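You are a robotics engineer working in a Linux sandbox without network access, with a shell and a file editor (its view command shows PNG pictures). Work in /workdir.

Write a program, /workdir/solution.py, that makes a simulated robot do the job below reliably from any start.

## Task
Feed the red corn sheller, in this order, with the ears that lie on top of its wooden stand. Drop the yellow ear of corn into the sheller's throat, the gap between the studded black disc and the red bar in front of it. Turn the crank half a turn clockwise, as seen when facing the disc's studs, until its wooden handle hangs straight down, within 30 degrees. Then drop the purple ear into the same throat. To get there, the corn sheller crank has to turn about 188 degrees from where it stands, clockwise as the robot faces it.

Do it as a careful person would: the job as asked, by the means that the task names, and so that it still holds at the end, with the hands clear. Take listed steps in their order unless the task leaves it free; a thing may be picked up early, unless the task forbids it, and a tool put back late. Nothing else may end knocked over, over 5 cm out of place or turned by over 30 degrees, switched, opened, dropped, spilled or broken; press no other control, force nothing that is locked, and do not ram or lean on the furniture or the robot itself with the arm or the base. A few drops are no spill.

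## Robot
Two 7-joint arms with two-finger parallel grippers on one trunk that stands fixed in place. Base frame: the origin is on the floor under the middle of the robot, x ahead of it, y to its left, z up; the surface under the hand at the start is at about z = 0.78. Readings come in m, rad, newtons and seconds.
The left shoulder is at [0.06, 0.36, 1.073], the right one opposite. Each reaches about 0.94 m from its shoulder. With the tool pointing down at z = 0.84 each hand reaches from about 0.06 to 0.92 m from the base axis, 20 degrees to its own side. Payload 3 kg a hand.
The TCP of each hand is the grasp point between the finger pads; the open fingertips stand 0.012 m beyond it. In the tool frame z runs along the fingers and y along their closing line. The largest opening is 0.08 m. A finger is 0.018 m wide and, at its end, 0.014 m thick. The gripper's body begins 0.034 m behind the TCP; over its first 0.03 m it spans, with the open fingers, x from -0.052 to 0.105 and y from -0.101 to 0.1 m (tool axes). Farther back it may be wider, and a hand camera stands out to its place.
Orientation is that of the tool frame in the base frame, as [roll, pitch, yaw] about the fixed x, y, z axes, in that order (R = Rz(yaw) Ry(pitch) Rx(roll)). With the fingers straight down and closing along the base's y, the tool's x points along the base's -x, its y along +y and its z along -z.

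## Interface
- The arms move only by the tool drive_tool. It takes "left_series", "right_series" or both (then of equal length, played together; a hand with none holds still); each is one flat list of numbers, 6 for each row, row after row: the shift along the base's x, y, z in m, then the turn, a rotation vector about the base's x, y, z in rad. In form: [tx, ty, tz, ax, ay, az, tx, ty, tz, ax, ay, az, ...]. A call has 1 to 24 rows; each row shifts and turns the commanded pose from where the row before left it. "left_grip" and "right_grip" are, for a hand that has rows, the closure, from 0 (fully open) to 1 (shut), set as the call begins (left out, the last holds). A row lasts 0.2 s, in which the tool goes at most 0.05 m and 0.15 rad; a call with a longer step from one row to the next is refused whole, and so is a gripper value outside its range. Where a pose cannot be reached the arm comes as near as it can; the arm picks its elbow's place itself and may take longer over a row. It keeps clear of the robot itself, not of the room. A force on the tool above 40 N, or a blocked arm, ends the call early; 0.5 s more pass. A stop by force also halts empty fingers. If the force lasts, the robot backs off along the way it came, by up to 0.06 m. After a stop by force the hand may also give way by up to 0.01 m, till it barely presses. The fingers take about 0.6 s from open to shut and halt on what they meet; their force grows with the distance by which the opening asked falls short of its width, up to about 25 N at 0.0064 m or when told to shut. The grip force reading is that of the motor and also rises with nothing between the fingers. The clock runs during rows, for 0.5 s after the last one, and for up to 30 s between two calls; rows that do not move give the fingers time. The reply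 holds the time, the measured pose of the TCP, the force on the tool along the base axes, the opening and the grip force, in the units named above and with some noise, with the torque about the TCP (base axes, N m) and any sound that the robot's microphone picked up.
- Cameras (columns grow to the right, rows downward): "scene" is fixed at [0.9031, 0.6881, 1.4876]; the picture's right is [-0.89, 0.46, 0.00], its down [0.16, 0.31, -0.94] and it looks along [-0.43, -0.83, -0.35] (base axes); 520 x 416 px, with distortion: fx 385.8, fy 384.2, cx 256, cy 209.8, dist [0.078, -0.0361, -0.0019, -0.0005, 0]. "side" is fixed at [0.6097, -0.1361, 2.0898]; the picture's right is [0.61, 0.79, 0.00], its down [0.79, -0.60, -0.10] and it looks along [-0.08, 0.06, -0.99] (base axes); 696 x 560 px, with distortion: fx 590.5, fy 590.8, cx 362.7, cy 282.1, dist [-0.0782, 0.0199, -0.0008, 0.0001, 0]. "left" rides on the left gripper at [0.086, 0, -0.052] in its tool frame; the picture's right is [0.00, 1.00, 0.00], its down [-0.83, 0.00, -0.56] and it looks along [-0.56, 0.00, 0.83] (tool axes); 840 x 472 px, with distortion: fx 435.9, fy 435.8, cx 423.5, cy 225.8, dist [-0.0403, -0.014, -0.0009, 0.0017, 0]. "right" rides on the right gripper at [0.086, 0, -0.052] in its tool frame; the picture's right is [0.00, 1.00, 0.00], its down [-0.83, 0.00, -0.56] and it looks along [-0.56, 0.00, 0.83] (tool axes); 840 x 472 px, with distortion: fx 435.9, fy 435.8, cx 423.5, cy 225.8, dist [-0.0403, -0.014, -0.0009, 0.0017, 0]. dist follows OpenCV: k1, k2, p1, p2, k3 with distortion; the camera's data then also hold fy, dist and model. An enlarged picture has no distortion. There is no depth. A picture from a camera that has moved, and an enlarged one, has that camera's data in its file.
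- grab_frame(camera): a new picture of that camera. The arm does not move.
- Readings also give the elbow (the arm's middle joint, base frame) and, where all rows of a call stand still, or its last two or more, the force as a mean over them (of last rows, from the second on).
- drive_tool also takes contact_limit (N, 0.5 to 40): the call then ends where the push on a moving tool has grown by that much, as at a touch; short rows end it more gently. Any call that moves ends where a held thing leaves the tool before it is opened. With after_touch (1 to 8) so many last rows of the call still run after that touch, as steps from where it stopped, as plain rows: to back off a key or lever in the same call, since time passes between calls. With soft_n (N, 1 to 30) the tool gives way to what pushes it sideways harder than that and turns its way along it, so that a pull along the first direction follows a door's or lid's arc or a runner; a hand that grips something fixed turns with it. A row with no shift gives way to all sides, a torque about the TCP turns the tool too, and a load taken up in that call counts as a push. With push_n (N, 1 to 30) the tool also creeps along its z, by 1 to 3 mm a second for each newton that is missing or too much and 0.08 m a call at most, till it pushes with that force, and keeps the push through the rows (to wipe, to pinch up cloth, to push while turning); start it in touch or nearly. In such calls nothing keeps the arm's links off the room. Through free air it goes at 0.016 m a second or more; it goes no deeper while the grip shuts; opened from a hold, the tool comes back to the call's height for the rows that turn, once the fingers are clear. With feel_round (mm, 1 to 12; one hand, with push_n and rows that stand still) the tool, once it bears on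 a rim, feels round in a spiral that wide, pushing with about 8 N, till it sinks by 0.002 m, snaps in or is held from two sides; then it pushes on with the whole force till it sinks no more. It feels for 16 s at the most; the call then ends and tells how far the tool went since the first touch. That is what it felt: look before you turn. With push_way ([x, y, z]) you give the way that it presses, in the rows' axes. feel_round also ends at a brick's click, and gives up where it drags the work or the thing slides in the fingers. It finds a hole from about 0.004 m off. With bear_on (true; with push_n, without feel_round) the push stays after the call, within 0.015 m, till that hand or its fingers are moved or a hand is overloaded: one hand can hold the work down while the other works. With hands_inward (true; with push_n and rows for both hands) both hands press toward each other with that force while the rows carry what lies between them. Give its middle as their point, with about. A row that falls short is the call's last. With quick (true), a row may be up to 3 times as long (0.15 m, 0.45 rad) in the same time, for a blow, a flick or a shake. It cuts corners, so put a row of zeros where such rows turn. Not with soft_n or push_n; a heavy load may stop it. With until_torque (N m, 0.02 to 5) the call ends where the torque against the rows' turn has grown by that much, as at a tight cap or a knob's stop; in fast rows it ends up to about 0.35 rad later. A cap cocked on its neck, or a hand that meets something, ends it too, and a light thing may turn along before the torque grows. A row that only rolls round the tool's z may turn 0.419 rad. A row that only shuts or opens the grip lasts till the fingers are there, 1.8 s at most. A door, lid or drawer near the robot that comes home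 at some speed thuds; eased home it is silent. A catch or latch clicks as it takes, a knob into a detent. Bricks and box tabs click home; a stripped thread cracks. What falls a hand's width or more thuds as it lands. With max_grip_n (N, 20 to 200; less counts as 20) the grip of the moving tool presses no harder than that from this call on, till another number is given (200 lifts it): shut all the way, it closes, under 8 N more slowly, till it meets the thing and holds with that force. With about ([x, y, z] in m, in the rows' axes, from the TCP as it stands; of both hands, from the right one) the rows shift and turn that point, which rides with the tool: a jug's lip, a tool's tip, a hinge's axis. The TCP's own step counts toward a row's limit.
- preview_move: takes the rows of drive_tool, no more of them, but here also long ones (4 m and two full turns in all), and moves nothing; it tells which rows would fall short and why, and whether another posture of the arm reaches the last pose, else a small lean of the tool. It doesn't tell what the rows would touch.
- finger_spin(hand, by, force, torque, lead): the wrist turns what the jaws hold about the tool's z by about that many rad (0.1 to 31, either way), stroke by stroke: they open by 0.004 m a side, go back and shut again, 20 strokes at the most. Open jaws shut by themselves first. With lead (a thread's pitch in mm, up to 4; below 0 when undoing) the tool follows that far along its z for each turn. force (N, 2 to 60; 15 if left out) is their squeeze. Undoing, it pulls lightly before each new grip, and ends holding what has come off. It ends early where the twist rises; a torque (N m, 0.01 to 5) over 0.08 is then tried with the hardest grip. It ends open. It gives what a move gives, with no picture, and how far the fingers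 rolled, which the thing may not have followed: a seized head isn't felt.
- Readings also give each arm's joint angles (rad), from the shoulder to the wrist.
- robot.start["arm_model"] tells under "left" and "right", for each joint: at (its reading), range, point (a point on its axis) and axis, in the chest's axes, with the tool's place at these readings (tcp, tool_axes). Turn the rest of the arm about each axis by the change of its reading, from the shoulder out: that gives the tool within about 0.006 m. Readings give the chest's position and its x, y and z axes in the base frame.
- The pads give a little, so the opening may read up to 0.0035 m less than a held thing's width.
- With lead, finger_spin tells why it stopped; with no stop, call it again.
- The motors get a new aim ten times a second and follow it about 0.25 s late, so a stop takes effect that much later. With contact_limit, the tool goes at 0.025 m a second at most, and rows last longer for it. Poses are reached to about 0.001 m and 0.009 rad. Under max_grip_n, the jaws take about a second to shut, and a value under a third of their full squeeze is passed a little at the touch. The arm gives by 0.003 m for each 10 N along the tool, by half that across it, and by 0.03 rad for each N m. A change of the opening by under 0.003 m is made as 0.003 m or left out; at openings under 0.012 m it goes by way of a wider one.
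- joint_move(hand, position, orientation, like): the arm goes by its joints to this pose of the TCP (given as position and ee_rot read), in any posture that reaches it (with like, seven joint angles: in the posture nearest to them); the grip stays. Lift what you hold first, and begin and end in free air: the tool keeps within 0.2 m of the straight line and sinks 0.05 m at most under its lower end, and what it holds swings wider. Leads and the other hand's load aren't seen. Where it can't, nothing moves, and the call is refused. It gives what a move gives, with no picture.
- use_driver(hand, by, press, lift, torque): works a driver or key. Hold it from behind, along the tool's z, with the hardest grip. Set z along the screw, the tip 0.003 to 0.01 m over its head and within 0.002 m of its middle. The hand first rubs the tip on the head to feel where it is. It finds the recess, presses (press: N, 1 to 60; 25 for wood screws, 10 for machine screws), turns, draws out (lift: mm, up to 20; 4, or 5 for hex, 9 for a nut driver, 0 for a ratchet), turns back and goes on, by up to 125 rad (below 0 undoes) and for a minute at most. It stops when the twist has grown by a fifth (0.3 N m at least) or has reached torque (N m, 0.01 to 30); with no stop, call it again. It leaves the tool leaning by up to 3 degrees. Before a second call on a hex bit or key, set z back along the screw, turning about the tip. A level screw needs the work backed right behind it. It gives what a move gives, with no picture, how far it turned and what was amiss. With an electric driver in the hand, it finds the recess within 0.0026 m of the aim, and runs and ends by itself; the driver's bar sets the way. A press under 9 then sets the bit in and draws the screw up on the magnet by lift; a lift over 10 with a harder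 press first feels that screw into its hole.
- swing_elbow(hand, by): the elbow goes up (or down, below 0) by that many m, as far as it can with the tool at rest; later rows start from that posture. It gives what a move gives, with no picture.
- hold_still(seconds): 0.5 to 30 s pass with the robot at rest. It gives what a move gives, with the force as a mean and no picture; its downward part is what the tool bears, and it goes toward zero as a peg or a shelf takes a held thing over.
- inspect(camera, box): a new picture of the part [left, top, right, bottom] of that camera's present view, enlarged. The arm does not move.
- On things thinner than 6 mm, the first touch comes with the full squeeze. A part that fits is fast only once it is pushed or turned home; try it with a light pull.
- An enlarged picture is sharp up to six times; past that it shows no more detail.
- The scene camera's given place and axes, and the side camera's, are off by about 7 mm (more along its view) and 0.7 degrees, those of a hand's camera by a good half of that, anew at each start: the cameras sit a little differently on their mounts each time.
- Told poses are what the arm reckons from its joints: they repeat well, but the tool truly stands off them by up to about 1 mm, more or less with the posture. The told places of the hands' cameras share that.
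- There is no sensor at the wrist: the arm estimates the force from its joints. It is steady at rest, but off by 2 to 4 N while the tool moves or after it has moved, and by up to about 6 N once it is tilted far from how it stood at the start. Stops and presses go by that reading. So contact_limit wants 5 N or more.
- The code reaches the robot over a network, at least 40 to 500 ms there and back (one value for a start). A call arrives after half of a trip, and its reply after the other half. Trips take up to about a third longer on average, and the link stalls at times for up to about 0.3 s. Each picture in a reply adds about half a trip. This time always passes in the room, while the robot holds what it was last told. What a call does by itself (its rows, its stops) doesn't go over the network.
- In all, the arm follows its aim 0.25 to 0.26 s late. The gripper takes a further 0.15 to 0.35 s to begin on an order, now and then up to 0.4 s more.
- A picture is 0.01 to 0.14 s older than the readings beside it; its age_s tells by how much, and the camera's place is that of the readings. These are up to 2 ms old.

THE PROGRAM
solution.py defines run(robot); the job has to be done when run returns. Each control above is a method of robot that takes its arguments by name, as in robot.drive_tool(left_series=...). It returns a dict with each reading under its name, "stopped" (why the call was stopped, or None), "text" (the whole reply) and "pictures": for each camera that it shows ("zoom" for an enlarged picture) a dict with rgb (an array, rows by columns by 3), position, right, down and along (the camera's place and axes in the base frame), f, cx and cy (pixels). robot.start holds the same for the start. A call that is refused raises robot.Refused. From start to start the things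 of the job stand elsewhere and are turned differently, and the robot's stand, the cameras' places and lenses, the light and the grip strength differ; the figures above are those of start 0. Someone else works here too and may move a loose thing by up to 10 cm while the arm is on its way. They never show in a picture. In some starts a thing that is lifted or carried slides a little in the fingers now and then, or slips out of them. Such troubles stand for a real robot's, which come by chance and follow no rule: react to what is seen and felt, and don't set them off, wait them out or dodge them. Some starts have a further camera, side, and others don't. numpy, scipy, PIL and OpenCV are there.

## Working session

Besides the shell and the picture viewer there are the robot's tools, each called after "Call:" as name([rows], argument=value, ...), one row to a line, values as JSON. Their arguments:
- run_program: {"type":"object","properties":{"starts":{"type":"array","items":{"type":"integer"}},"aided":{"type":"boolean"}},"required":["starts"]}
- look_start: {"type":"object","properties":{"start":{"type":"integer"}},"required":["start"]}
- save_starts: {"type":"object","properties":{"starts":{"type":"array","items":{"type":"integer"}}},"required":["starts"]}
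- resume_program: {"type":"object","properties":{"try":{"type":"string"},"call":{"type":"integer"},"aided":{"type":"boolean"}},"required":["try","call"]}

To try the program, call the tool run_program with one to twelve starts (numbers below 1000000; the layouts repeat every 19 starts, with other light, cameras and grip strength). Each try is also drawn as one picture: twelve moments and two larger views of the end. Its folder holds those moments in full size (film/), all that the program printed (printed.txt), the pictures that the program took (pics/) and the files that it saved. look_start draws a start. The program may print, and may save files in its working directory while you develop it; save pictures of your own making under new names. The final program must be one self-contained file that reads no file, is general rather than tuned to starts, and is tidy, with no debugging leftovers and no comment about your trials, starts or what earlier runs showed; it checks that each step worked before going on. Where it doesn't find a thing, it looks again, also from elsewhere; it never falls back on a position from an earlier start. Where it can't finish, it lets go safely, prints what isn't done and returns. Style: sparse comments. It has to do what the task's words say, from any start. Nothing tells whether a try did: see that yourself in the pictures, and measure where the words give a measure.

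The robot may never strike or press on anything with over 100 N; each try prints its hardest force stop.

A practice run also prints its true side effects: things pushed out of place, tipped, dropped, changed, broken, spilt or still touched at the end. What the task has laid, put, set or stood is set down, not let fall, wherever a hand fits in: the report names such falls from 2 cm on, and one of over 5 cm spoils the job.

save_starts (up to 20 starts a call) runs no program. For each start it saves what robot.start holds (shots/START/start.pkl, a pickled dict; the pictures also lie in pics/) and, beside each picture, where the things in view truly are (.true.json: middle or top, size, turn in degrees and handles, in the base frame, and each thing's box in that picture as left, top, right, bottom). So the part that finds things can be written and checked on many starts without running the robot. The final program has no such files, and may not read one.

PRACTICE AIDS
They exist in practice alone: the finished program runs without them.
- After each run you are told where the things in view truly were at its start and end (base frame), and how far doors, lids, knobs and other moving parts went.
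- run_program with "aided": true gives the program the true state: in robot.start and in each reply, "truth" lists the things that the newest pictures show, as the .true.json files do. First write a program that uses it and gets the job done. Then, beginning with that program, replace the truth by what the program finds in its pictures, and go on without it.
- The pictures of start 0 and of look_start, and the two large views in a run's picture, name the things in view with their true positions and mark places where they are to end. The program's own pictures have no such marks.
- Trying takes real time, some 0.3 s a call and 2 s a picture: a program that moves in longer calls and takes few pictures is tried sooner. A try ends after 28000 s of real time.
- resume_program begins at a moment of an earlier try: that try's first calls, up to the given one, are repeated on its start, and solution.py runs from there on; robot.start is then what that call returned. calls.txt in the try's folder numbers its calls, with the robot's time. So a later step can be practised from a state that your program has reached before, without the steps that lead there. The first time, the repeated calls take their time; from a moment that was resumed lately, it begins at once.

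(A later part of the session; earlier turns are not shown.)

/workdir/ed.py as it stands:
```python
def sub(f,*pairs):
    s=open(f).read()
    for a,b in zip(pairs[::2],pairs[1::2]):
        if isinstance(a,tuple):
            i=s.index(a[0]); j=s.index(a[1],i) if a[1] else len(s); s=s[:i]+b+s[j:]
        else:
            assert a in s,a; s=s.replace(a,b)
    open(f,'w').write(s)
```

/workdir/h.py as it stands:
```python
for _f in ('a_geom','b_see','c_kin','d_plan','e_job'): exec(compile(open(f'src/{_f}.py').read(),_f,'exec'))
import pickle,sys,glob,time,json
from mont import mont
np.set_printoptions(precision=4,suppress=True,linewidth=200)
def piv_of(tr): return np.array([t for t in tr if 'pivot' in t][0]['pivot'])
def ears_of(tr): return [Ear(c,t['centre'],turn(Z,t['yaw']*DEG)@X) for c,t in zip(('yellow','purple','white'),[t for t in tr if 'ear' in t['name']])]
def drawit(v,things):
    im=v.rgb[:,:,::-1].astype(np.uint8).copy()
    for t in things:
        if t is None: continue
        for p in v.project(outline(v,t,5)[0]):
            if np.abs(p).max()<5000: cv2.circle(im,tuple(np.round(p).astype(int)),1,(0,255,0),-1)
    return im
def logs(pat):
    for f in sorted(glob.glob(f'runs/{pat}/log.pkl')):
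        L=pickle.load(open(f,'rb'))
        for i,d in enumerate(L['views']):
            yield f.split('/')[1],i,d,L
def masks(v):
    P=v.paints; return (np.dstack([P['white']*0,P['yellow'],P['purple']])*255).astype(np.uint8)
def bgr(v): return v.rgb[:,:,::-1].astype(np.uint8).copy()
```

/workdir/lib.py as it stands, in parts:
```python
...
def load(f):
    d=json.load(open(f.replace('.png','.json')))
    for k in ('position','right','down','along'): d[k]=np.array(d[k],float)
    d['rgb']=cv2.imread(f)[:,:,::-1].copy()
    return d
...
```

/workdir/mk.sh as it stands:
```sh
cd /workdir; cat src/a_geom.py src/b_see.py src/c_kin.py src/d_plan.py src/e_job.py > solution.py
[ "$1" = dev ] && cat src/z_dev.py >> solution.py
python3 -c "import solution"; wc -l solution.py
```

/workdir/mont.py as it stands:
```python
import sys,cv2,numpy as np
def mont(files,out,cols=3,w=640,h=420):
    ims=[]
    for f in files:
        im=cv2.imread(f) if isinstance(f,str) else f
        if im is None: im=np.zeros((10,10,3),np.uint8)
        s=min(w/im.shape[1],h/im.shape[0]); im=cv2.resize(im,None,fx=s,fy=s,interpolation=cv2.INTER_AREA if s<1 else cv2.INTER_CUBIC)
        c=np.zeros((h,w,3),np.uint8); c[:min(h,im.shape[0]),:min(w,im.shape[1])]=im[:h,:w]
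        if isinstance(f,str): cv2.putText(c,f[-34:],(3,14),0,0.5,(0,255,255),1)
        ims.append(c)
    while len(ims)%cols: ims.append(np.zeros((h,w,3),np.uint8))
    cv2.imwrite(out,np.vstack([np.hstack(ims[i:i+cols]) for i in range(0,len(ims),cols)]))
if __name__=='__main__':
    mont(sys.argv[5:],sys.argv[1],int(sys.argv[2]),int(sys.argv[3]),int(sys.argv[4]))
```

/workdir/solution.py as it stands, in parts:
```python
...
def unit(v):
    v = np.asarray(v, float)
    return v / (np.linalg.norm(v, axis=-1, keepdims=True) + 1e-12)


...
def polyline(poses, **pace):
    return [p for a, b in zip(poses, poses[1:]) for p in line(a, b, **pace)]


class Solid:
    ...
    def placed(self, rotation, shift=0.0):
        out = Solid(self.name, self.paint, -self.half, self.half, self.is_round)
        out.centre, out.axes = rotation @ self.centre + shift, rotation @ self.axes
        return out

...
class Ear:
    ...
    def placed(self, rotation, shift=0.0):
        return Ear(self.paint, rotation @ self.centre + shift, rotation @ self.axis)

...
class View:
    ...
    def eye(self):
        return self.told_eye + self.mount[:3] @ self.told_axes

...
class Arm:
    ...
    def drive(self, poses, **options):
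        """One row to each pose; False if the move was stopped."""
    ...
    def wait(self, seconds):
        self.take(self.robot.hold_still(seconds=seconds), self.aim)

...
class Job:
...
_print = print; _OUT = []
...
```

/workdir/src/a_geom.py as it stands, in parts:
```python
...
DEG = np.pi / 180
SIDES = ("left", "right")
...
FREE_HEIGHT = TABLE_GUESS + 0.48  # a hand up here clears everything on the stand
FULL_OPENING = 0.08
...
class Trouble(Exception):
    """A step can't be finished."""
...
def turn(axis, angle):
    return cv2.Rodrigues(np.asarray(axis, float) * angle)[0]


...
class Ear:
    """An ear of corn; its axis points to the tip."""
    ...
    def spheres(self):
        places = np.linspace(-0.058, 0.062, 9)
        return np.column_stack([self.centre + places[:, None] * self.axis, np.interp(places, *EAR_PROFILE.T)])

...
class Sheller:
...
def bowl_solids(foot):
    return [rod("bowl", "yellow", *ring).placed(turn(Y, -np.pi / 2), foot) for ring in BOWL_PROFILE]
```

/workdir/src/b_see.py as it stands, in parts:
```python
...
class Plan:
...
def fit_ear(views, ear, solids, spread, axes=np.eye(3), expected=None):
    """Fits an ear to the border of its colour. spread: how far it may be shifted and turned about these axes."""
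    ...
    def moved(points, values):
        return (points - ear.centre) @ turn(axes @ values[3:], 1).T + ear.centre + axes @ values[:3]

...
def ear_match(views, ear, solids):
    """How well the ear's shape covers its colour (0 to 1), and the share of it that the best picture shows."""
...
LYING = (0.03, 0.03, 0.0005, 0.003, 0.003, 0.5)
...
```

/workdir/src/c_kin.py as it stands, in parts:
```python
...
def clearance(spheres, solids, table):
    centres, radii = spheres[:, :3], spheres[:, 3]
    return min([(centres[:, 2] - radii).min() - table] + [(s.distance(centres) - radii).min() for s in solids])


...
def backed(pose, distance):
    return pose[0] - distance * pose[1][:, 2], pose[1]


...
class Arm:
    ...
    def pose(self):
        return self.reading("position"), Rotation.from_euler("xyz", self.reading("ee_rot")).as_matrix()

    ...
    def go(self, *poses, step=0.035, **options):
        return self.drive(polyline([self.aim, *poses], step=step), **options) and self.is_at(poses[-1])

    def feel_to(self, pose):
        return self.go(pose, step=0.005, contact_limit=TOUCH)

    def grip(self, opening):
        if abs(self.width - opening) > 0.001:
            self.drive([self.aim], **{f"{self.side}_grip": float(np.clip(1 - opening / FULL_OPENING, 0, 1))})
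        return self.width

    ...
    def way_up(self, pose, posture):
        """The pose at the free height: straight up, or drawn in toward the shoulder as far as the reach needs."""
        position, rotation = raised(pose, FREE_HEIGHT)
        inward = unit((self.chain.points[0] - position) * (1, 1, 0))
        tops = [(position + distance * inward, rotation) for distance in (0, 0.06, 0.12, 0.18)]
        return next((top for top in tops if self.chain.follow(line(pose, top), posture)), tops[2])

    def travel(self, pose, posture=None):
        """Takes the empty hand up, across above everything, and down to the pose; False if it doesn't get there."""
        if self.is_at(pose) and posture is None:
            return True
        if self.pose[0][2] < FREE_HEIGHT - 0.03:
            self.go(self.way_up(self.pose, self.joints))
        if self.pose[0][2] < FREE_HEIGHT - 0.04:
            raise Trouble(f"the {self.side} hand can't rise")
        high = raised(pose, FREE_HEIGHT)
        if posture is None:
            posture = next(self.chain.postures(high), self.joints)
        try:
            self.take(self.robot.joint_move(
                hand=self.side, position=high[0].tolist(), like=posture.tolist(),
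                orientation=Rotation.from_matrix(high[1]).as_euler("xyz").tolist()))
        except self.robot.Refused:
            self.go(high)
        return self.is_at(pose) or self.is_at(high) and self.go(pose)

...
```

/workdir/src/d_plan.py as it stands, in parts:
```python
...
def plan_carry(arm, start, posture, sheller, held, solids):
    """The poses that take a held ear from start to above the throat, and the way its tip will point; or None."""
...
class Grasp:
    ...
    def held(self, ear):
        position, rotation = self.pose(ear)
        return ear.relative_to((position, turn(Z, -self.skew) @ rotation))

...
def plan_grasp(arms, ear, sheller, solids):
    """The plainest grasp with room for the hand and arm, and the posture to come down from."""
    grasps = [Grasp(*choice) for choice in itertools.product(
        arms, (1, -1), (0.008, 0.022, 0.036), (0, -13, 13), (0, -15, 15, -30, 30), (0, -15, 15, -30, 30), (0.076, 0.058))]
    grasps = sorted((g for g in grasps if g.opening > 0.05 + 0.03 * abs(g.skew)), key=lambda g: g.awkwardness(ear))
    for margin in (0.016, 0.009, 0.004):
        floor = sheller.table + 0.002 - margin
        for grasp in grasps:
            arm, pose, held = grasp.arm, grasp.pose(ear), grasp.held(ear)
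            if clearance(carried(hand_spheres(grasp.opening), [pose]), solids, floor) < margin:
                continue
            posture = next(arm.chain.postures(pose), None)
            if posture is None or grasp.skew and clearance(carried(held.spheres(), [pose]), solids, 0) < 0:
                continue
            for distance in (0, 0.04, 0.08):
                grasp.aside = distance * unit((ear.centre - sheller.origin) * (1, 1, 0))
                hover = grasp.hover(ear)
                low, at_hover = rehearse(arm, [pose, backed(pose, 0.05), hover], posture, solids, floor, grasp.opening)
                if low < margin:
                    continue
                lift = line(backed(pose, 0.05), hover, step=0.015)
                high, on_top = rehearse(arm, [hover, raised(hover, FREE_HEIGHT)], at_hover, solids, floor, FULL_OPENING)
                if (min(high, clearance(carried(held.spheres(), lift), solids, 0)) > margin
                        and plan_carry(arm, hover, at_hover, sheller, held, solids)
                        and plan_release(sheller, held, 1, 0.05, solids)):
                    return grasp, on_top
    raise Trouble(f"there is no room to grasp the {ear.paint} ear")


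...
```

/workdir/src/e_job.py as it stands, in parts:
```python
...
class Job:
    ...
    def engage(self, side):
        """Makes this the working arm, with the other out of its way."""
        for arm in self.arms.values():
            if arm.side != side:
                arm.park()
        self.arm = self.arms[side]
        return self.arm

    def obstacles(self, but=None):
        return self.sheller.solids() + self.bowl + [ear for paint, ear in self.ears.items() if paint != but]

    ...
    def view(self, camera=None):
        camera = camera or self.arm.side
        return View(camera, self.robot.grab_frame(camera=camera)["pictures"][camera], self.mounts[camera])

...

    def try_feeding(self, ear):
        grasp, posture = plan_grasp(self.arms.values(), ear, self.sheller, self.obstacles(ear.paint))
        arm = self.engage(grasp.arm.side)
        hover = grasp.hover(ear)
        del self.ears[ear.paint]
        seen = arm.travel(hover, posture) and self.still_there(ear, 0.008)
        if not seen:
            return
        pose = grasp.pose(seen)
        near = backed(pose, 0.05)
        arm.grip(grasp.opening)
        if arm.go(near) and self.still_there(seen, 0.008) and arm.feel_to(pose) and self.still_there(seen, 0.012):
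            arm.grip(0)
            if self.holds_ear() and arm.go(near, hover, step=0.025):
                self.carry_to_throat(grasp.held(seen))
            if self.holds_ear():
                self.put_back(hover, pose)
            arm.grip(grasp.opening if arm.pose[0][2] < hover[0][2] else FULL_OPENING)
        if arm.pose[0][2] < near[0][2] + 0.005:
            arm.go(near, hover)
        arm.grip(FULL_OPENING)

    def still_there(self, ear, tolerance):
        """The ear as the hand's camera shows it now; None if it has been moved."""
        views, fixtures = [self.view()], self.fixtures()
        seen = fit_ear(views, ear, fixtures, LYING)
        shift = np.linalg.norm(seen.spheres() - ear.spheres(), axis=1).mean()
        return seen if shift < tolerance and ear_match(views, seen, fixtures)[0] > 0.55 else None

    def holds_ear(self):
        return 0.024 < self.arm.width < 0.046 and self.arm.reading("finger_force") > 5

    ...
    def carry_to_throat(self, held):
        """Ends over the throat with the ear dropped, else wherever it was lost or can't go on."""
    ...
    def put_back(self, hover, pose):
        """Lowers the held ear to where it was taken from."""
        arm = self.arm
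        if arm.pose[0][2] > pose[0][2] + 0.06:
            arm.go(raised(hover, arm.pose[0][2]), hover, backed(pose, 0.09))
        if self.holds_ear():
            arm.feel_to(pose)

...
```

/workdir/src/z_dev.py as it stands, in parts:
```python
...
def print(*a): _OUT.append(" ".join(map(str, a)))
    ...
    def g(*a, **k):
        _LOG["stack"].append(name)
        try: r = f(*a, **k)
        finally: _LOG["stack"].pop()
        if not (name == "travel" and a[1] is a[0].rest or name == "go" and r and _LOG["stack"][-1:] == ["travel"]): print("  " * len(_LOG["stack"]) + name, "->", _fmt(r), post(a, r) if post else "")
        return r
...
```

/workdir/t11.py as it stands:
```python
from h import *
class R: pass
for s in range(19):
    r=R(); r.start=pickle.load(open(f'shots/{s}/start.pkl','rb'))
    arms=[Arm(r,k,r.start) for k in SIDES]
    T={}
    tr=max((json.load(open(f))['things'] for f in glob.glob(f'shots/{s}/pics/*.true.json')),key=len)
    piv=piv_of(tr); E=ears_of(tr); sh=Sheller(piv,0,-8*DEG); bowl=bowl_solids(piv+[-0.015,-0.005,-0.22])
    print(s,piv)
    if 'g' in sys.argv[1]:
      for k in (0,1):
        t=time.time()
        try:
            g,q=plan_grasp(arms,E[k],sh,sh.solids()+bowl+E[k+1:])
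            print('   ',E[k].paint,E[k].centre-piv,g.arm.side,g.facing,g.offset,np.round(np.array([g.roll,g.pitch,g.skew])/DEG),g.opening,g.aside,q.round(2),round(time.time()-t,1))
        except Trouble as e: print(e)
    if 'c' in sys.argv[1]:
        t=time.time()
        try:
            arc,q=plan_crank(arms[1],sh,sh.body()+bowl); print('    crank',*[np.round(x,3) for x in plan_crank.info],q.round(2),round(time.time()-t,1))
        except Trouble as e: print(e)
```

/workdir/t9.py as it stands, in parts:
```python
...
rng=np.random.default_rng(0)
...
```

View /workdir/v/a.png

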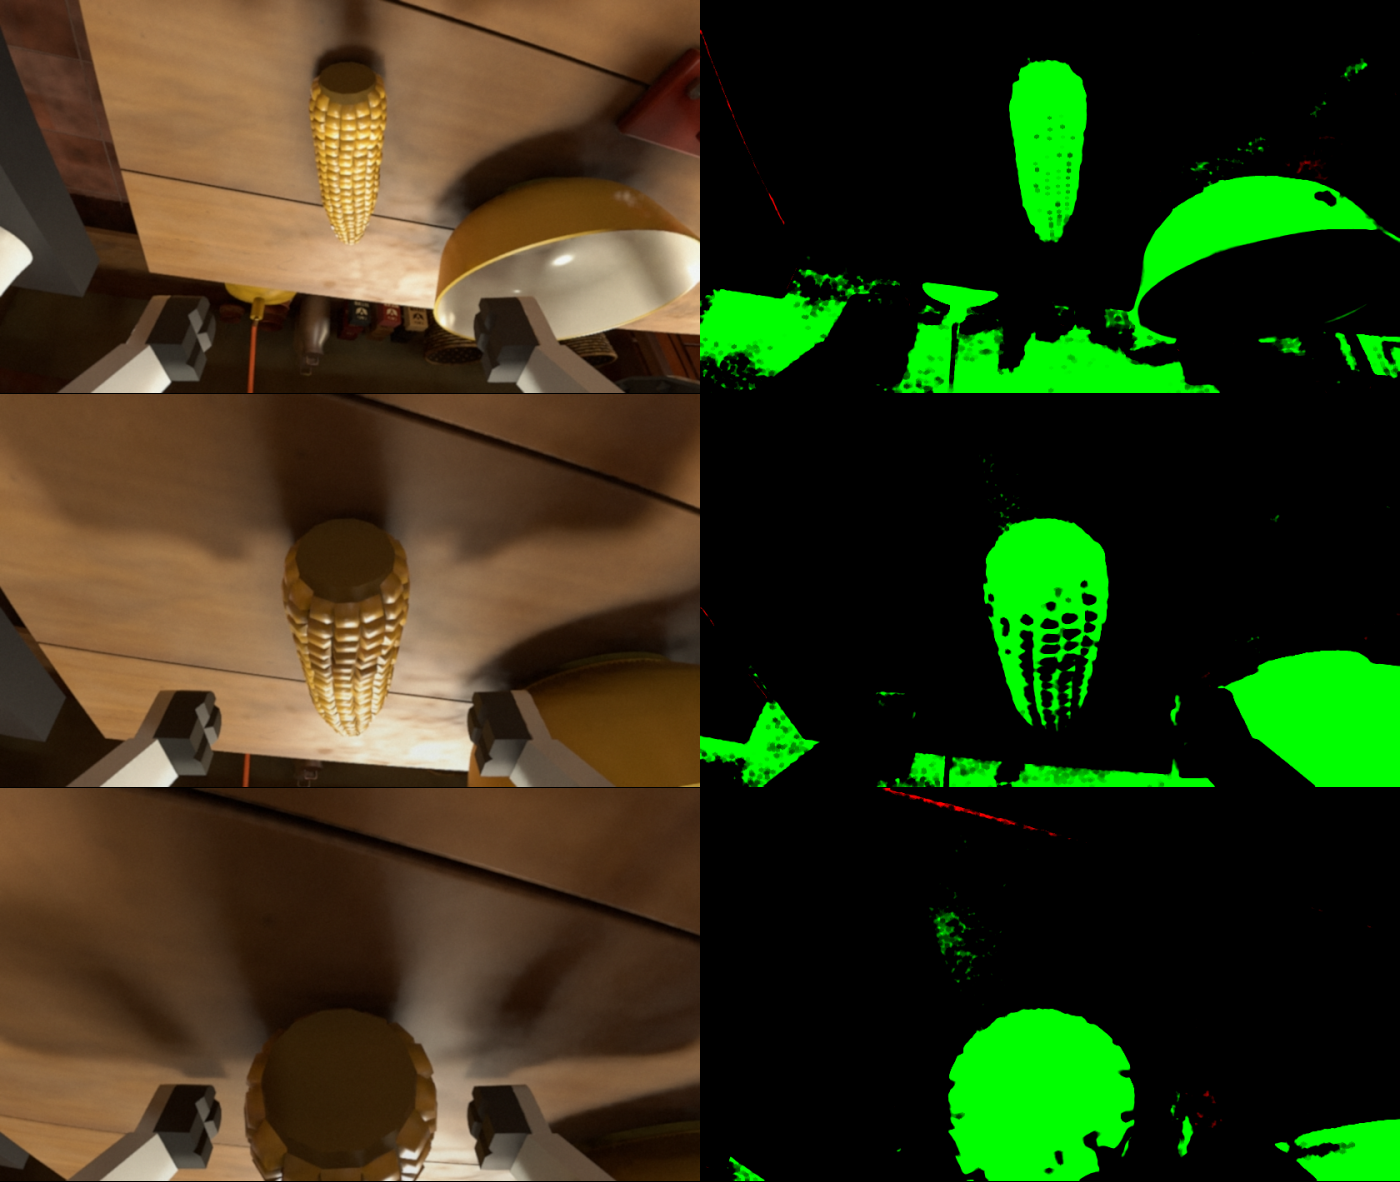

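```bash
cd /workdir && cat > e.py <<'E'
from ed import sub
sub('src/e_job.py',
('    def try_feeding','    def holds_ear'),
'''    def try_feeding(self, ear):
        grasp, posture = plan_grasp(self.arms.values(), ear, self.sheller, self.obstacles(ear.paint))
        arm, hover = self.engage(grasp.arm.side), grasp.hover(ear)
        del self.ears[ear.paint]
        if not (arm.travel(hover, posture) and self.still_there(ear, 0.014)):
            return
        arm.grip(grasp.opening)
        near = backed(grasp.pose(ear), 0.05)
        ear = arm.go(near) and self.still_there(ear, 0.008)
        if ear and arm.feel_to(grasp.pose(ear)) and ear_match([self.view()], ear, self.fixtures())[0] > 0.55:
            arm.grip(0)
            if self.holds_ear() and arm.go(near, hover, step=0.025):
                self.carry_to_throat(grasp.held(ear))
            if self.holds_ear():
                self.put_back(hover, grasp.pose(ear))
        if arm.pose[0][2] < near[0][2] + 0.005:
            arm.grip(grasp.opening)
            arm.go(near, hover)
        arm.rise()
        arm.grip(FULL_OPENING)

    def still_there(self, ear, tolerance):
        """The ear as the hand's camera shows it now; None if it has been moved."""
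        views, fixtures = [self.view()], self.fixtures()
        seen = fit_ear(views, ear, fixtures, LYING)
        shift = np.linalg.norm(seen.spheres() - ear.spheres(), axis=1).mean()
        return seen if shift < tolerance and ear_match(views, seen, fixtures)[0] > 0.55 else None

''')
sub('src/c_kin.py',
'''        if self.pose[0][2] < FREE_HEIGHT - 0.03:
            self.go(self.way_up(self.pose, self.joints))
        if self.pose[0][2] < FREE_HEIGHT - 0.04:
            raise Trouble(f"the {self.side} hand can't rise")
''','''        self.rise()
''',
'''    def travel(''','''    def rise(self):
        if self.pose[0][2] < FREE_HEIGHT - 0.03:
            self.go(self.way_up(self.pose, self.joints))
        if self.pose[0][2] < FREE_HEIGHT - 0.04:
            raise Trouble(f"the {self.side} hand can't rise")

    def travel(''')
E
python3 e.py; sh mk.sh dev; cat > t22.py <<'E'
from h import *
import re
for f in sorted(glob.glob(f'runs/{sys.argv[1]}/trace.txt')):
    s=int(re.search(r'start(\d+)',f).group(1)); l=[x for x in open(f) if x.startswith('survey')][0]
    V=[np.array(x.split(),float) for x in re.findall(r'\[([-0-9. ]+)\]',l)]
    tr=max((json.load(open(g))['things'] for g in glob.glob(f'shots/{s%19}/pics/*.true.json')),key=len); E=ears_of(tr)
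    print(s,s%19,np.round(V[0]-piv_of(tr),3),[round(float(np.linalg.norm(V[0]+c-e.centre)),3) for c,e in zip(V[1::2],E)],np.array(re.findall(r'\[([-0-9. ]+)\]',[x for x in open(f) if 'search_bowl' in x][0])[0].split(),float)[:2]-V[0][:2])
E
python3 t22.py '01[012]*'
```

```text
1275 solution.py
0 0 [ 0.     0.001 -0.001] [0.0, 0.0] [-0.015 -0.003]
10 10 [0. 0. 0.] [0.002, 0.002] [-0.015 -0.006]
15 15 [ 0.003  0.    -0.002] [0.004, 0.002] [-0.015 -0.006]
16 16 [0.001 0.001 0.001] [0.003, 0.003] [-0.015 -0.006]
17 17 [ 0.     0.001 -0.003] [0.002, 0.002] [-0.015 -0.006]
2 2 [ 0.001 -0.001 -0.001] [0.001, 0.003] [-0.015 -0.006]
4 4 [ 0.     0.    -0.002] [0.001, 0.002] [-0.015 -0.006]
6 6 [0.001 0.001 0.   ] [0.002, 0.001] [-0.015 -0.003]
11 11 [ 0.    -0.002  0.001] [0.002, 0.003] [-0.015 -0.006]
12 12 [0.    0.    0.002] [0.004, 0.003] [-0.015 -0.006]
13 13 [-0.001 -0.001  0.001] [0.002, 0.003] [-0.015 -0.003]
14 14 [ 0.    -0.001  0.   ] [0.001, 0.001] [-0.015 -0.006]
19 0 [ 0.    -0.002  0.001] [0.003, 0.004] [-0.015 -0.006]
20 1 [ 0.     0.001 -0.001] [0.001, 0.002] [-0.015 -0.006]
21 2 [ 0.     0.    -0.001] [0.001, 0.0] [-0.015 -0.006]
22 3 [ 0.     0.001 -0.002] [0.001, 0.001] [-0.015 -0.006]
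23 4 [0. 0. 0.] [0.001, 0.001] [-0.015 -0.006]
24 5 [-0.001  0.001 -0.004] [0.004, 0.003] [-0.015 -0.006]
7 7 [ 0.     0.001 -0.002] [0.001, 0.001] [-0.015 -0.006]
8 8 [0.001 0.    0.   ] [0.001, 0.002] [-0.015 -0.003]
100 5 [ 0.    -0.001 -0.001] [0.002, 0.002] [-0.015 -0.006]
1032 6 [0.    0.    0.001] [0.002, 0.002] [-0.015 -0.006]
131106 6 [ 0.     0.    -0.001] [0.001, 0.001] [-0.015 -0.006]
20444 0 [0. 0. 0.] [0.002, 0.002] [-0.015 -0.006]
211 2 [ 0.001 -0.001  0.002] [0.003, 0.004] [-0.015 -0.006]
250007 5 [ 0.    -0.002  0.   ] [0.002, 0.002] [-0.015 -0.006]
400018 11 [ 0.     0.001 -0.001] [0.002, 0.001] [-0.015 -0.006]
5003 6 [ 0.     0.    -0.002] [0.001, 0.003] [-0.015 -0.006]
612349 17 [0.    0.    0.001] [0.002, 0.003] [-0.015 -0.006]
77715 5 [0.001 0.001 0.   ] [0.002, 0.002] [-0.012 -0.006]
800020 6 [ 0.001  0.001 -0.001] [0.001, 0.002] [-0.015 -0.006]
999331 7 [-0.001  0.    -0.003] [0.002, 0.003] [-0.015 -0.006]
```

```bash
cd /workdir && cat > e.py <<'E'
from ed import sub
sub('src/e_job.py',
'''        if self.holds_ear():
            arm.feel_to(pose)
''','''        if self.holds_ear():
            arm.feel_to(pose)
            arm.grip(arm.width + 0.012)
''','"""Lowers the held ear to where it was taken from."""','"""Sets the held ear down where it was taken from."""')
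E
python3 e.py; cat > t23.py <<'E'
from h import *
from multiprocessing import Pool
class R: pass
def one(a):
    s,seed=a; rng=np.random.default_rng(seed*19+s)
    r=R(); r.start=pickle.load(open(f'shots/{s}/start.pkl','rb'))
    arms=[Arm(r,k,r.start) for k in SIDES]
    tr=max((json.load(open(f))['things'] for f in glob.glob(f'shots/{s}/pics/*.true.json')),key=len)
    piv=piv_of(tr); E=ears_of(tr); sh=Sheller(piv,0,-8*DEG); bowl=bowl_solids(piv+[-0.015,-0.005,-0.22]); k=seed%2
    if k: sh.crank=np.pi
    solids=sh.solids()+bowl+E[k+1:]
    while True:
        e=Ear(E[k].paint,E[k].centre+turn(Z,rng.uniform(0,7))@X*rng.uniform(0.04,0.1),turn(Z,rng.uniform(-.5,.5))@E[k].axis)
        if clearance(e.spheres(),solids,0)>0.01 and e.centre[0]>0.27: break
    t=time.time()
    try: g,q=plan_grasp(arms,e,sh,solids); g=(g.arm.side,g.offset,*np.round(np.array([g.roll,g.pitch,g.skew])/DEG),g.opening)
    except Trouble: g=None
    return s,e.paint,e.centre-piv,e.axis,round(clearance(e.spheres(),solids,0),3),g,round(time.time()-t,1)
res=Pool(2).map(one,list(itertools.product(range(19),range(int(sys.argv[1])))))
print(len(res),'fail',sum(r[5] is None for r in res),'max t',max(r[6] for r in res))
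for r in res:
    if r[5] is None: print(r)
E
time python3 t23.py 16
```

```text
304 fail 5 max t 2.1
(11, 'yellow', array([-0.1249,  0.064 , -0.201 ]), array([0.2806, 0.9598, 0.    ]), np.float64(0.021), None, 1.9)
(17, 'yellow', array([-0.1247,  0.0312, -0.201 ]), array([-0.0121, -0.9999,  0.    ]), np.float64(0.011), None, 1.9)
(17, 'yellow', array([-0.1117,  0.0909, -0.201 ]), array([-0.1102, -0.9939,  0.    ]), np.float64(0.015), None, 1.9)
(17, 'purple', array([ 0.0021,  0.1949, -0.201 ]), array([0.9954, 0.096 , 0.    ]), np.float64(0.014), None, 1.8)
(17, 'yellow', array([-0.1422, -0.0028, -0.201 ]), array([-0.1125, -0.9936,  0.    ]), np.float64(0.022), None, 2.0)
real	0m23.311s
user	0m36.311s
sys	0m0.594s
```

```bash
cd /workdir && cp src/d_plan.py /tmp/d_plan.py && cat > e.py <<'E'
from ed import sub
sub('src/d_plan.py','(0.008, 0.022, 0.036), (0, -13, 13), (0, -15, 15, -30, 30)','(0.008, 0.022, 0.036), (0, -13, 13, -24, 24), (0, -15, 15, -30, 30)')
E
python3 e.py; time python3 t23.py 16
```

```text
304 fail 5 max t 3.3
(11, 'yellow', array([-0.1249,  0.064 , -0.201 ]), array([0.2806, 0.9598, 0.    ]), np.float64(0.021), None, 3.2)
(17, 'yellow', array([-0.1247,  0.0312, -0.201 ]), array([-0.0121, -0.9999,  0.    ]), np.float64(0.011), None, 3.3)
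(17, 'yellow', array([-0.1117,  0.0909, -0.201 ]), array([-0.1102, -0.9939,  0.    ]), np.float64(0.015), None, 3.3)
(17, 'purple', array([ 0.0021,  0.1949, -0.201 ]), array([0.9954, 0.096 , 0.    ]), np.float64(0.014), None, 3.0)
(17, 'yellow', array([-0.1422, -0.0028, -0.201 ]), array([-0.1125, -0.9936,  0.    ]), np.float64(0.022), None, 3.2)
real	0m32.379s
user	0m49.482s
sys	0m0.671s
```

```bash
cd /workdir && cp /tmp/d_plan.py src/d_plan.py && cat > e.py <<'E'
from ed import sub
sub('src/d_plan.py','(0.008, 0.022, 0.036), (0, -13, 13), (0, -15, 15, -30, 30)','(0.008, 0.022, 0.036, 0.05), (0, -13, 13), (0, -15, 15, -30, 30, -45)')
E
python3 e.py; sed -i 's/    if r\[5\] is None: print(r)/    if r[5] is None or r[5][1]>0.04 or r[5][3]<-40: print(r)/' t23.py; time python3 t23.py 16; python3 t11.py g | cut -c1-100 | grep -v '0.008 \[0. 0. 0.\]'
```

```text
304 fail 3 max t 3.1
(4, 'yellow', array([-0.145 , -0.0275, -0.201 ]), array([ 0.5955, -0.8034,  0.    ]), np.float64(0.02), ('left', 0.05, np.float64(0.0), np.float64(-30.0), np.float64(0.0), 0.076), 0.3)
(4, 'yellow', array([-0.1704, -0.0141, -0.201 ]), array([-0.1831, -0.9831,  0.    ]), np.float64(0.044), ('right', 0.05, np.float64(0.0), np.float64(-15.0), np.float64(-15.0), 0.076), 0.4)
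(4, 'yellow', array([-0.1653,  0.0562, -0.201 ]), array([-0.1231, -0.9924,  0.    ]), np.float64(0.053), ('left', 0.05, np.float64(0.0), np.float64(-30.0), np.float64(0.0), 0.076), 0.3)
(6, 'yellow', array([-0.1919,  0.0088, -0.201 ]), array([ 0.2165, -0.9763,  0.    ]), np.float64(0.066), ('left', 0.05, np.float64(0.0), np.float64(-15.0), np.float64(0.0), 0.076), 0.2)
(7, 'yellow', array([-0.1138,  0.0853, -0.201 ]), array([0.9387, 0.3447, 0.    ]), np.float64(0.015), ('left', 0.05, np.float64(0.0), np.float64(-30.0), np.float64(0.0), 0.076), 0.5)
(11, 'yellow', array([-0.1249,  0.064 , -0.201 ]), array([0.2806, 0.9598, 0.    ]), np.float64(0.021), None, 3.1)
(11, 'yellow', array([-0.1367,  0.0918, -0.201 ]), array([-0.0393,  0.9992,  0.    ]), np.float64(0.021), ('left', 0.05, np.float64(0.0), np.float64(0.0), np.float64(0.0), 0.076), 0.2)
(15, 'yellow', array([-0.1869, -0.0371, -0.201 ]), array([-0.0334, -0.9994,  0.    ]), np.float64(0.063), ('right', 0.05, np.float64(0.0), np.float64(-30.0), np.float64(0.0), 0.076), 0.3)
(16, 'yellow', array([-0.1546,  0.0404, -0.201 ]), array([-0.1481, -0.989 ,  0.    ]), np.float64(0.04), ('left', 0.05, np.float64(0.0), np.float64(-30.0), np.float64(15.0), 0.076), 0.7)
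(17, 'yellow', array([-0.1247,  0.0312, -0.201 ]), array([-0.0121, -0.9999,  0.    ]), np.float64(0.011), None, 3.0)
(17, 'yellow', array([-0.1117,  0.0909, -0.201 ]), array([-0.1102, -0.9939,  0.    ]), np.float64(0.015), ('left', 0.05, np.float64(0.0), np.float64(-15.0), np.float64(0.0), 0.076), 2.2)
(17, 'purple', array([ 0.0021,  0.1949, -0.201 ]), array([0.9954, 0.096 , 0.    ]), np.float64(0.014), ('left', 0.05, np.float64(0.0), np.float64(-30.0), np.float64(-15.0), 0.076), 1.5)
(17, 'yellow', array([-0.1422, -0.0028, -0.201 ]), array([-0.1125, -0.9936,  0.    ]), np.float64(0.022), None, 3.0)
0 [ 0.6  -0.18  1.  ]
1 [ 0.6  -0.08  1.  ]
2 [ 0.6  -0.13  1.  ]
3 [ 0.6  -0.13  1.  ]
4 [ 0.65 -0.08  1.  ]
    yellow [-0.188  0.023 -0.201] left -1 0.05 [0. 0. 0.] 0.076 [-0.  0. -0.] [ 0.4  -0.04  0.36  1.
5 [ 0.6  -0.13  1.  ]
6 [ 0.65 -0.13  1.  ]
7 [ 0.6  -0.18  1.  ]
8 [ 0.6  -0.13  1.  ]
9 [ 0.6  -0.13  1.  ]
10 [ 0.6  -0.13  1.  ]
11 [ 0.65 -0.13  1.  ]
    yellow [-0.191  0.086 -0.201] left 1 0.022 [  0. -15.   0.] 0.076 [-0.  0. -0.] [ 0.17 -0.19  0.
12 [ 0.6  -0.08  1.  ]
13 [ 0.6  -0.18  1.  ]
14 [ 0.6  -0.08  1.  ]
15 [ 0.65 -0.08  1.  ]
    yellow [-0.199  0.051 -0.201] left -1 0.022 [0. 0. 0.] 0.076 [-0.  0. -0.] [ 0.35 -0.12  0.35  1
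16 [ 0.65 -0.18  1.  ]
17 [ 0.6  -0.08  1.  ]
    yellow [-0.171  0.049 -0.201] left -1 0.036 [  0. -15.  15.] 0.076 [-0.  0. -0.] [ 0.22 -0.39  0
18 [ 0.6  -0.08  1.  ]
real	0m26.895s
user	0m40.150s
sys	0m0.612s
```

```bash
cd /workdir && cp /tmp/d_plan.py src/d_plan.py && cat > src/y_fault.py <<'E'


# ---- fault injection, development only
_F = {}
_survey = Job.survey
def _s(self):
    _survey(self)
    rng = np.random.default_rng(int(self.robot.start["pictures"]["scene"]["rgb"].sum()))
    for p in ("yellow", "purple"):
        _F[p] = rng.choice([0.05, 0.3, 0.5, 0.6, 0.7, 0.8, 0.9, 1.0])
        if rng.random() < 0.4:
            self.ears[p] = self.ears[p].placed(np.eye(3), rng.choice([0.011, 0.03, 0.08]) * unit((-1, rng.uniform(-1, 1), 0)))
            _F[p + "_moved"] = 1
    _print("faults", {k: float(v) for k, v in _F.items()})
Job.survey = _s
_carry = Job.carry_to_throat
def _c(self, held):
    part = _F.pop(held.paint, None)
    if part is None: return _carry(self, held)
    arm = self.arm
    stations, way = plan_carry(arm, arm.pose, arm.joints, self.sheller, held, self.obstacles())
    poses = polyline([arm.aim, *stations], step=0.03)
    arm.drive(poses[:max(1, int(part * len(poses)))])
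    _print("slip at", (arm.pose[0] - self.sheller.origin).round(3))
    arm.grip(0.05); arm.wait(0.5); arm.grip(0)
Job.carry_to_throat = _c
E
sh mk.sh dev; cat src/y_fault.py >> solution.py
```

```text
1276 solution.py
```

Call:
run_program(starts=[25,26,27,28,29,30,31,32], aided=true)

```text
start 25: the program ran to its end; ended at 86 s after 44 calls; force stops 0; side effects: none; picture: runs/013_start25/film.png
truly, at the start (base frame, m): dried corn ear middle [0.406, -0.079, 0.799], turned -65.0 degrees; corn sheller's throat top [0.625, -0.13, 0.985], turned 0.0 degrees; corn sheller crank middle [0.691, -0.127, 1.022], turned to 172.0 degrees (shut 0.0, open 360.0); dried corn ear middle [0.454, 0.184, 0.799], turned -143.0 degrees
truly, at the end (base frame, m): dried corn ear middle [0.537, -0.105, 0.799], turned -124.0 degrees; corn sheller's throat top [0.625, -0.13, 0.985], turned 0.0 degrees; corn sheller crank middle [0.691, -0.127, 1.022], turned to 172.0 degrees (shut 0.0, open 360.0); dried corn ear middle [0.454, 0.184, 0.799], turned -143.0 degrees
truly, parts that move: corn sheller crank turns from 0 (shut) to 360 (open) degrees: 172 at the start, 172 to 172 on the way, 172 at the end
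faults {'yellow': 0.7, 'purple': 0.5, 'purple_moved': 1.0}
slip at [-0.18   0.057  0.135]
Stopped: there is no room to grasp the yellow ear. Not done: drop the yellow ear into the throat; turn the crank till its handle hangs down; drop the purple ear into the throat; make sure that the handle still hangs down.
cpu 18 feeds 1 turns 0 stops 0

start 26: the program ran to its end; ended at 330 s after 173 calls; force stops 0; side effects: none; picture: runs/013_start26/film.png
truly, at the start (base frame, m): dried corn ear middle [0.402, -0.117, 0.799], turned 3.0 degrees; corn sheller's throat top [0.575, -0.18, 0.985], turned 0.0 degrees; corn sheller crank middle [0.641, -0.177, 1.022], turned to 172.0 degrees (shut 0.0, open 360.0); dried corn ear middle [0.461, 0.036, 0.799], turned -33.0 degrees
truly, at the end (base frame, m): dried corn ear middle [0.581, -0.178, 1.008], turned 89.0 degrees; corn sheller's throat top [0.575, -0.18, 0.985], turned 0.0 degrees; corn sheller crank middle [0.641, -0.18, 0.978], turned to 359.4 degrees (shut 0.0, open 360.0); dried corn ear middle [0.555, -0.176, 1.037], turned 87.0 degrees
truly, parts that move: corn sheller crank turns from 0 (shut) to 360 (open) degrees: 172 at the start, 171.3 to 359.7 on the way, 359.4 at the end
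faults {'yellow': 0.3, 'yellow_moved': 1.0, 'purple': 0.7, 'purple_moved': 1.0}
slip at [-0.239  0.06   0.107]
slip at [-0.115  0.135  0.135]
Both ears are in the throat and the crank's handle hangs down.
cpu 32 feeds 5 turns 1 stops 0

start 27: the program ran to its end; ended at 656 s after 378 calls; force stops 0; side effects: none; picture: runs/013_start27/film.png
truly, at the start (base frame, m): dried corn ear middle [0.311, -0.068, 0.799], turned 165.0 degrees; corn sheller's throat top [0.575, -0.13, 0.985], turned 0.0 degrees; corn sheller crank middle [0.641, -0.127, 1.022], turned to 172.0 degrees (shut 0.0, open 360.0); dried corn ear middle [0.462, 0.129, 0.799], turned -31.0 degrees
truly, at the end (base frame, m): dried corn ear middle [0.581, -0.138, 1.008], turned 89.0 degrees; corn sheller's throat top [0.575, -0.13, 0.985], turned 0.0 degrees; corn sheller crank middle [0.641, -0.131, 0.978], turned to 357.5 degrees (shut 0.0, open 360.0); dried corn ear middle [0.427, -0.1, 0.799], turned 174.0 degrees
truly, parts that move: corn sheller crank turns from 0 (shut) to 360 (open) degrees: 172 at the start, 171.9 to 357.5 on the way, 357.5 at the end
faults {'yellow': 0.05, 'purple': 0.9, 'purple_moved': 1.0}
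slip at [-0.329  0.073 -0.032]
slip at [-0.071  0.063  0.135]
Stopped: the purple ear didn't get into the throat. Not done: drop the purple ear into the throat; make sure that the handle still hangs down.
cpu 70 feeds 12 turns 1 stops 0

start 28: the program ran to its end; ended at 256 s after 152 calls; force stops 0; side effects: none; picture: runs/013_start28/film.png
truly, at the start (base frame, m): dried corn ear middle [0.366, -0.081, 0.799], turned -48.0 degrees; corn sheller's throat top [0.575, -0.13, 0.985], turned 0.0 degrees; corn sheller crank middle [0.641, -0.127, 1.022], turned to 172.0 degrees (shut 0.0, open 360.0); dried corn ear middle [0.38, 0.156, 0.799], turned 168.0 degrees
truly, at the end (base frame, m): dried corn ear middle [0.581, -0.127, 1.008], turned -89.0 degrees; corn sheller's throat top [0.575, -0.13, 0.985], turned 0.0 degrees; corn sheller crank middle [0.641, -0.127, 0.978], turned to 368.2 degrees (shut 0.0, open 360.0); dried corn ear middle [0.5, -0.093, 0.799], turned 59.0 degrees
truly, parts that move: corn sheller crank turns from 0 (shut) to 360 (open) degrees: 172 at the start, 172 to 368.2 on the way, 368.2 at the end
faults {'yellow': 0.05, 'yellow_moved': 1.0, 'purple': 0.9, 'purple_moved': 1.0}
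slip at [-0.26   0.078 -0.033]
slip at [-0.082  0.055  0.135]
Stopped: there is no room to grasp the purple ear. Not done: drop the purple ear into the throat; make sure that the handle still hangs down.
cpu 32 feeds 4 turns 1 stops 0

start 29: the program ran to its end; ended at 237 s after 116 calls; force stops 0; side effects: none; picture: runs/013_start29/film.png
truly, at the start (base frame, m): dried corn ear middle [0.332, -0.036, 0.799], turned -7.0 degrees; corn sheller's throat top [0.575, -0.13, 0.985], turned 0.0 degrees; corn sheller crank middle [0.641, -0.127, 1.022], turned to 172.0 degrees (shut 0.0, open 360.0); dried corn ear middle [0.4, 0.139, 0.799], turned -131.0 degrees
truly, at the end (base frame, m): dried corn ear middle [0.581, -0.127, 1.008], turned -89.0 degrees; corn sheller's throat top [0.575, -0.13, 0.985], turned 0.0 degrees; corn sheller crank middle [0.641, -0.13, 0.978], turned to 359.5 degrees (shut 0.0, open 360.0); dried corn ear middle [0.555, -0.14, 1.036], turned 93.0 degrees
truly, parts that move: corn sheller crank turns from 0 (shut) to 360 (open) degrees: 172 at the start, 171.4 to 360.3 on the way, 359.5 at the end
faults {'yellow': 1.0, 'purple': 0.7}
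slip at [-0.046  0.008  0.135]
slip at [-0.122  0.106  0.135]
Both ears are in the throat and the crank's handle hangs down.
cpu 21 feeds 3 turns 1 stops 0

start 30: the program ran to its end; ended at 156 s after 87 calls; force stops 0; side effects: corn ear on the floor; picture: runs/013_start30/film.png
truly, at the start (base frame, m): dried corn ear middle [0.459, -0.044, 0.799], turned 80.0 degrees; corn sheller's throat top [0.625, -0.13, 0.985], turned 0.0 degrees; corn sheller crank middle [0.691, -0.127, 1.022], turned to 172.0 degrees (shut 0.0, open 360.0); dried corn ear middle [0.509, 0.118, 0.799], turned 129.0 degrees
truly, at the end (base frame, m): dried corn ear middle [0.31, 0.094, 0.019], turned -94.0 degrees; corn sheller's throat top [0.625, -0.13, 0.985], turned 0.0 degrees; corn sheller crank middle [0.691, -0.127, 1.022], turned to 172.0 degrees (shut 0.0, open 360.0); dried corn ear middle [0.509, 0.118, 0.799], turned 129.0 degrees
truly, parts that move: corn sheller crank turns from 0 (shut) to 360 (open) degrees: 172 at the start, 172 to 172 on the way, 172 at the end
faults {'yellow': 0.5, 'yellow_moved': 1.0, 'purple': 0.6}
slip at [-0.216  0.132  0.141]
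Stopped: the yellow ear wasn't found. Not done: drop the yellow ear into the throat; turn the crank till its handle hangs down; drop the purple ear into the throat; make sure that the handle still hangs down.
cpu 26 feeds 2 turns 0 stops 0

start 31: the program ran to its end; ended at 259 s after 152 calls; force stops 0; side effects: none; picture: runs/013_start31/film.png
truly, at the start (base frame, m): dried corn ear middle [0.313, 0.009, 0.799], turned -179.0 degrees; corn sheller's throat top [0.575, -0.08, 0.985], turned 0.0 degrees; corn sheller crank middle [0.641, -0.077, 1.022], turned to 172.0 degrees (shut 0.0, open 360.0); dried corn ear middle [0.381, 0.209, 0.799], turned 115.0 degrees
truly, at the end (base frame, m): dried corn ear middle [0.581, -0.073, 1.008], turned -89.0 degrees; corn sheller's throat top [0.575, -0.08, 0.985], turned 0.0 degrees; corn sheller crank middle [0.641, -0.081, 0.978], turned to 357.7 degrees (shut 0.0, open 360.0); dried corn ear middle [0.555, -0.079, 1.036], turned -87.0 degrees
truly, parts that move: corn sheller crank turns from 0 (shut) to 360 (open) degrees: 172 at the start, 172 to 357.7 on the way, 357.7 at the end
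faults {'yellow': 0.3, 'purple': 0.8, 'purple_moved': 1.0}
slip at [-0.328  0.088  0.107]
slip at [-0.105  0.105  0.136]
Both ears are in the throat and the crank's handle hangs down.
cpu 26 feeds 4 turns 1 stops 0

start 32: the program ran to its end; ended at 315 s after 152 calls; force stops 0; side effects: none; picture: runs/013_start32/film.png
truly, at the start (base frame, m): dried corn ear middle [0.354, -0.113, 0.799], turned 140.0 degrees; corn sheller's throat top [0.575, -0.18, 0.985], turned 0.0 degrees; corn sheller crank middle [0.641, -0.177, 1.022], turned to 172.0 degrees (shut 0.0, open 360.0); dried corn ear middle [0.437, 0.134, 0.799], turned -110.0 degrees
truly, at the end (base frame, m): dried corn ear middle [0.581, -0.18, 1.008], turned 89.0 degrees; corn sheller's throat top [0.575, -0.18, 0.985], turned 0.0 degrees; corn sheller crank middle [0.641, -0.18, 0.978], turned to 360.0 degrees (shut 0.0, open 360.0); dried corn ear middle [0.555, -0.175, 1.036], turned -93.0 degrees
truly, parts that move: corn sheller crank turns from 0 (shut) to 360 (open) degrees: 172 at the start, 171.6 to 360 on the way, 360 at the end
faults {'yellow': 0.3, 'purple': 0.3, 'purple_moved': 1.0}
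slip at [-0.278  0.092  0.052]
slip at [-0.151  0.347  0.08 ]
Both ears are in the throat and the crank's handle hangs down.
cpu 26 feeds 4 turns 1 stops 0
```

```bash
cd /workdir && tail -60 runs/013_start27/trace.txt | grep -v 'view\|search_\|travel -> True' | cut -c1-260; echo; sed -n '/^try_feeding/,$p' runs/013_start28/trace.txt | sed '/^turn_crank/q' | sed -n '/read_crank/,$p' | sed 's/,x\[[^]]*\]//; s/right //' | grep -v 'view\|travel'| cut -c1-250
```

```text
  ear_at_sheller -> None match [0.393,0.828]  TRUE [-0.019 -0.006  0.007]y89.0t3 crank177.5 [-0.173  0.032 -0.202]y174.0t179
find_ear -> Ear(purple,[-0.172  0.03  -0.2  ],[-0.993  0.114 -0.001]) 
    plan_carry -> [[P([-0.326  0.052  0.135],z[ 0.258 -0.03  -0.966],x[-0.959  0.111 -0.259]),P([-0.047  0.008  0.135],z[ 0.082 -0.259 -0.962],x[ 0.029  0.966 -0.258])],1] 
    plan_release -> P([-0.048  0.008  0.075],z[ 0.166 -0.26  -0.951],x[ 0.051  0.966 -0.255]) 
  plan_grasp -> [Grasp(right,1,0.008,[  0. -15.   0.],0.076,[-0.079  0.014 -0.   ]),[ 0.865 -0.716  0.124  2.278 -0.151  1.451  1.087]] 
  still_there -> Ear(purple,[-0.172  0.029 -0.2  ],[-0.994  0.114 -0.001]) match [0.940,1.000]  TRUE [-0.019 -0.006  0.007]y89.0t3 crank177.5 [-0.173  0.032 -0.202]y174.0t179
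  grip -> 0.076 right t=616.5 P([-0.326  0.052 -0.072],z[ 0.254 -0.024 -0.967],x[-0.96   0.114 -0.255]) w=0.0758 F=[0.1 1.  0.5]  
  go -> True right t=618.2 P([-0.193  0.032 -0.152],z[ 0.252 -0.025 -0.967],x[-0.961  0.113 -0.253]) w=0.0758 F=[-0.8  1.   0.1]  
  still_there -> Ear(purple,[-0.175  0.03  -0.2  ],[-0.993  0.12  -0.001]) match [0.905,1.000]  TRUE [-0.019 -0.006  0.007]y89.0t3 crank177.5 [-0.173  0.032 -0.202]y174.0t179 [ 0.146  0.282 -0.202]y-90.0t1
  go -> True right t=621.2 P([-0.183  0.031 -0.199],z[ 0.254 -0.024 -0.967],x[-0.96   0.114 -0.255]) w=0.0758 F=[-1.1  1.1  0.9]  
  grip -> 0.076 right t=621.2 P([-0.183  0.031 -0.199],z[ 0.254 -0.024 -0.967],x[-0.96   0.114 -0.255]) w=0.0758 F=[-1.1  1.1  0.9]  
  go -> True right t=623.6 P([-0.326  0.052 -0.073],z[ 0.256 -0.024 -0.966],x[-0.96   0.114 -0.257]) w=0.0758 F=[ 0.2  0.8 -0.7]  
  go -> True right t=626.3 P([-0.326  0.053  0.26 ],z[ 0.254 -0.021 -0.967],x[-0.96   0.112 -0.255]) w=0.0758 F=[ 0.5  0.4 -1.1]  
  grip -> 0.080 right t=627.4 P([-0.326  0.053  0.26 ],z[ 0.254 -0.021 -0.967],x[-0.96   0.112 -0.255]) w=0.0797 F=[ 0.3  0.2 -0.9]  
try_feeding -> None 
  ear_at_sheller -> None match [0.435,0.853]  TRUE [-0.019 -0.006  0.007]y89.0t3 crank177.5 [-0.173  0.032 -0.202]y174.0t179
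find_ear -> Ear(purple,[-0.172  0.03  -0.2  ],[-0.994  0.114 -0.001]) 
Stopped: the purple ear didn't get into the throat. Not done: drop the purple ear into the throat; make sure that the handle still hangs down.
grip -> 0.080 left t=655.8 P([-0.269  0.611  0.348],z[ 0.    -0.002 -1.   ],x[-1.    -0.004  0.   ]) w=0.0799 F=[-1.5  0.1 -1.9]  
grip -> 0.080 right t=655.8 P([-0.27  -0.348  0.349],z[ 0.    -0.001 -1.   ],x[-1.    -0.001 -0.   ]) w=0.0797 F=[ 0.5 -0.1  0.7]  

  read_crank -> None -7.9  TRUE [-0.02   0.004  0.009]y-89.0t48 crank-8.0 [-0.22   0.287 -0.2  ]y168.0t1
    go -> True t=156.2 P([0.184 0.006 0.191],z[ 0.243  0.298 -0.923]) w=0.08 F=[-0.9 -0.4  0.7]  
    go -> True t=158.6 P([0.194 0.02  0.15 ],z[ 0.243  0.298 -0.923]) w=0.08 F=[-1.3 -1.3 -0.6]  
    grip -> 0.027 t=160.0 P([0.194 0.02  0.151],z[ 0.245  0.298 -0.923]) w=0.0266 F=[-2.1  0.6  0.8]  
      arc t=160.8 P([0.194 0.02  0.151],z[ 0.245  0.3   -0.922]) w=0.0266 F=[-1.   1.4  0.5]  
      arc t=163.8 P([ 0.194 -0.095  0.118],z[ 0.238  0.891 -0.386]) w=0.0266 F=[-0.6  5.5  5. ]  
      arc t=165.8 P([ 0.195 -0.097  0.119],z[ 0.175  0.382 -0.907]) w=0.0268 F=[-2.1  1.6  4. ]  
      arc t=168.6 P([ 0.195 -0.15   0.029],z[ 0.174  0.875 -0.452]) w=0.0268 F=[0.9 1.  5.2]  
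      arc t=170.4 P([ 0.195 -0.149  0.029],z[ 0.093  0.427 -0.9  ]) w=0.0269 F=[0.2 1.5 4.2]  
      arc t=173.0 P([ 0.195 -0.135 -0.069],z[ 0.086  0.88  -0.468]) w=0.0268 F=[ 3.7  1.3 -0.1]  
      arc t=175.8 P([ 0.195 -0.125 -0.059],z[ 0.007 -0.141 -0.99 ]) w=0.0235 F=[-0.3 18.1  7.9]  
      arc t=179.4 P([ 0.194 -0.012 -0.149],z[-0.003  0.769 -0.639]) w=0.0 F=[-1.5 -0.6 -1.1] stopped in row 16 (right hand): the held thing left the tool; the commanded pose is now the measured one 
    grip -> 0.050 t=180.8 P([ 0.194 -0.012 -0.149],z[-0.002  0.77  -0.638]) w=0.0498 F=[-2.1 -1.2 -1.5]  
    go -> True t=183.0 P([ 0.194 -0.12  -0.06 ],z[-0.002  0.77  -0.638]) w=0.0498 F=[-1.1 -0.5 -1. ]  
    grip -> 0.080 t=184.2 P([ 0.194 -0.12  -0.06 ],z[-0.003  0.769 -0.639]) w=0.0798 F=[-1.1 -0.9 -1.1]  
    go -> True t=188.2 P([ 0.03  -0.179  0.266],z[ 0.059  0.181 -0.982]) w=0.0798 F=[-1.6 -1.3  0.3]  
  try_turning -> None 
  read_crank -> None 188.4  TRUE [-0.019  0.004  0.009]y-89.0t45 crank188.2 [-0.22   0.287 -0.2  ]y168.0t1
turn_crank -> None 
```

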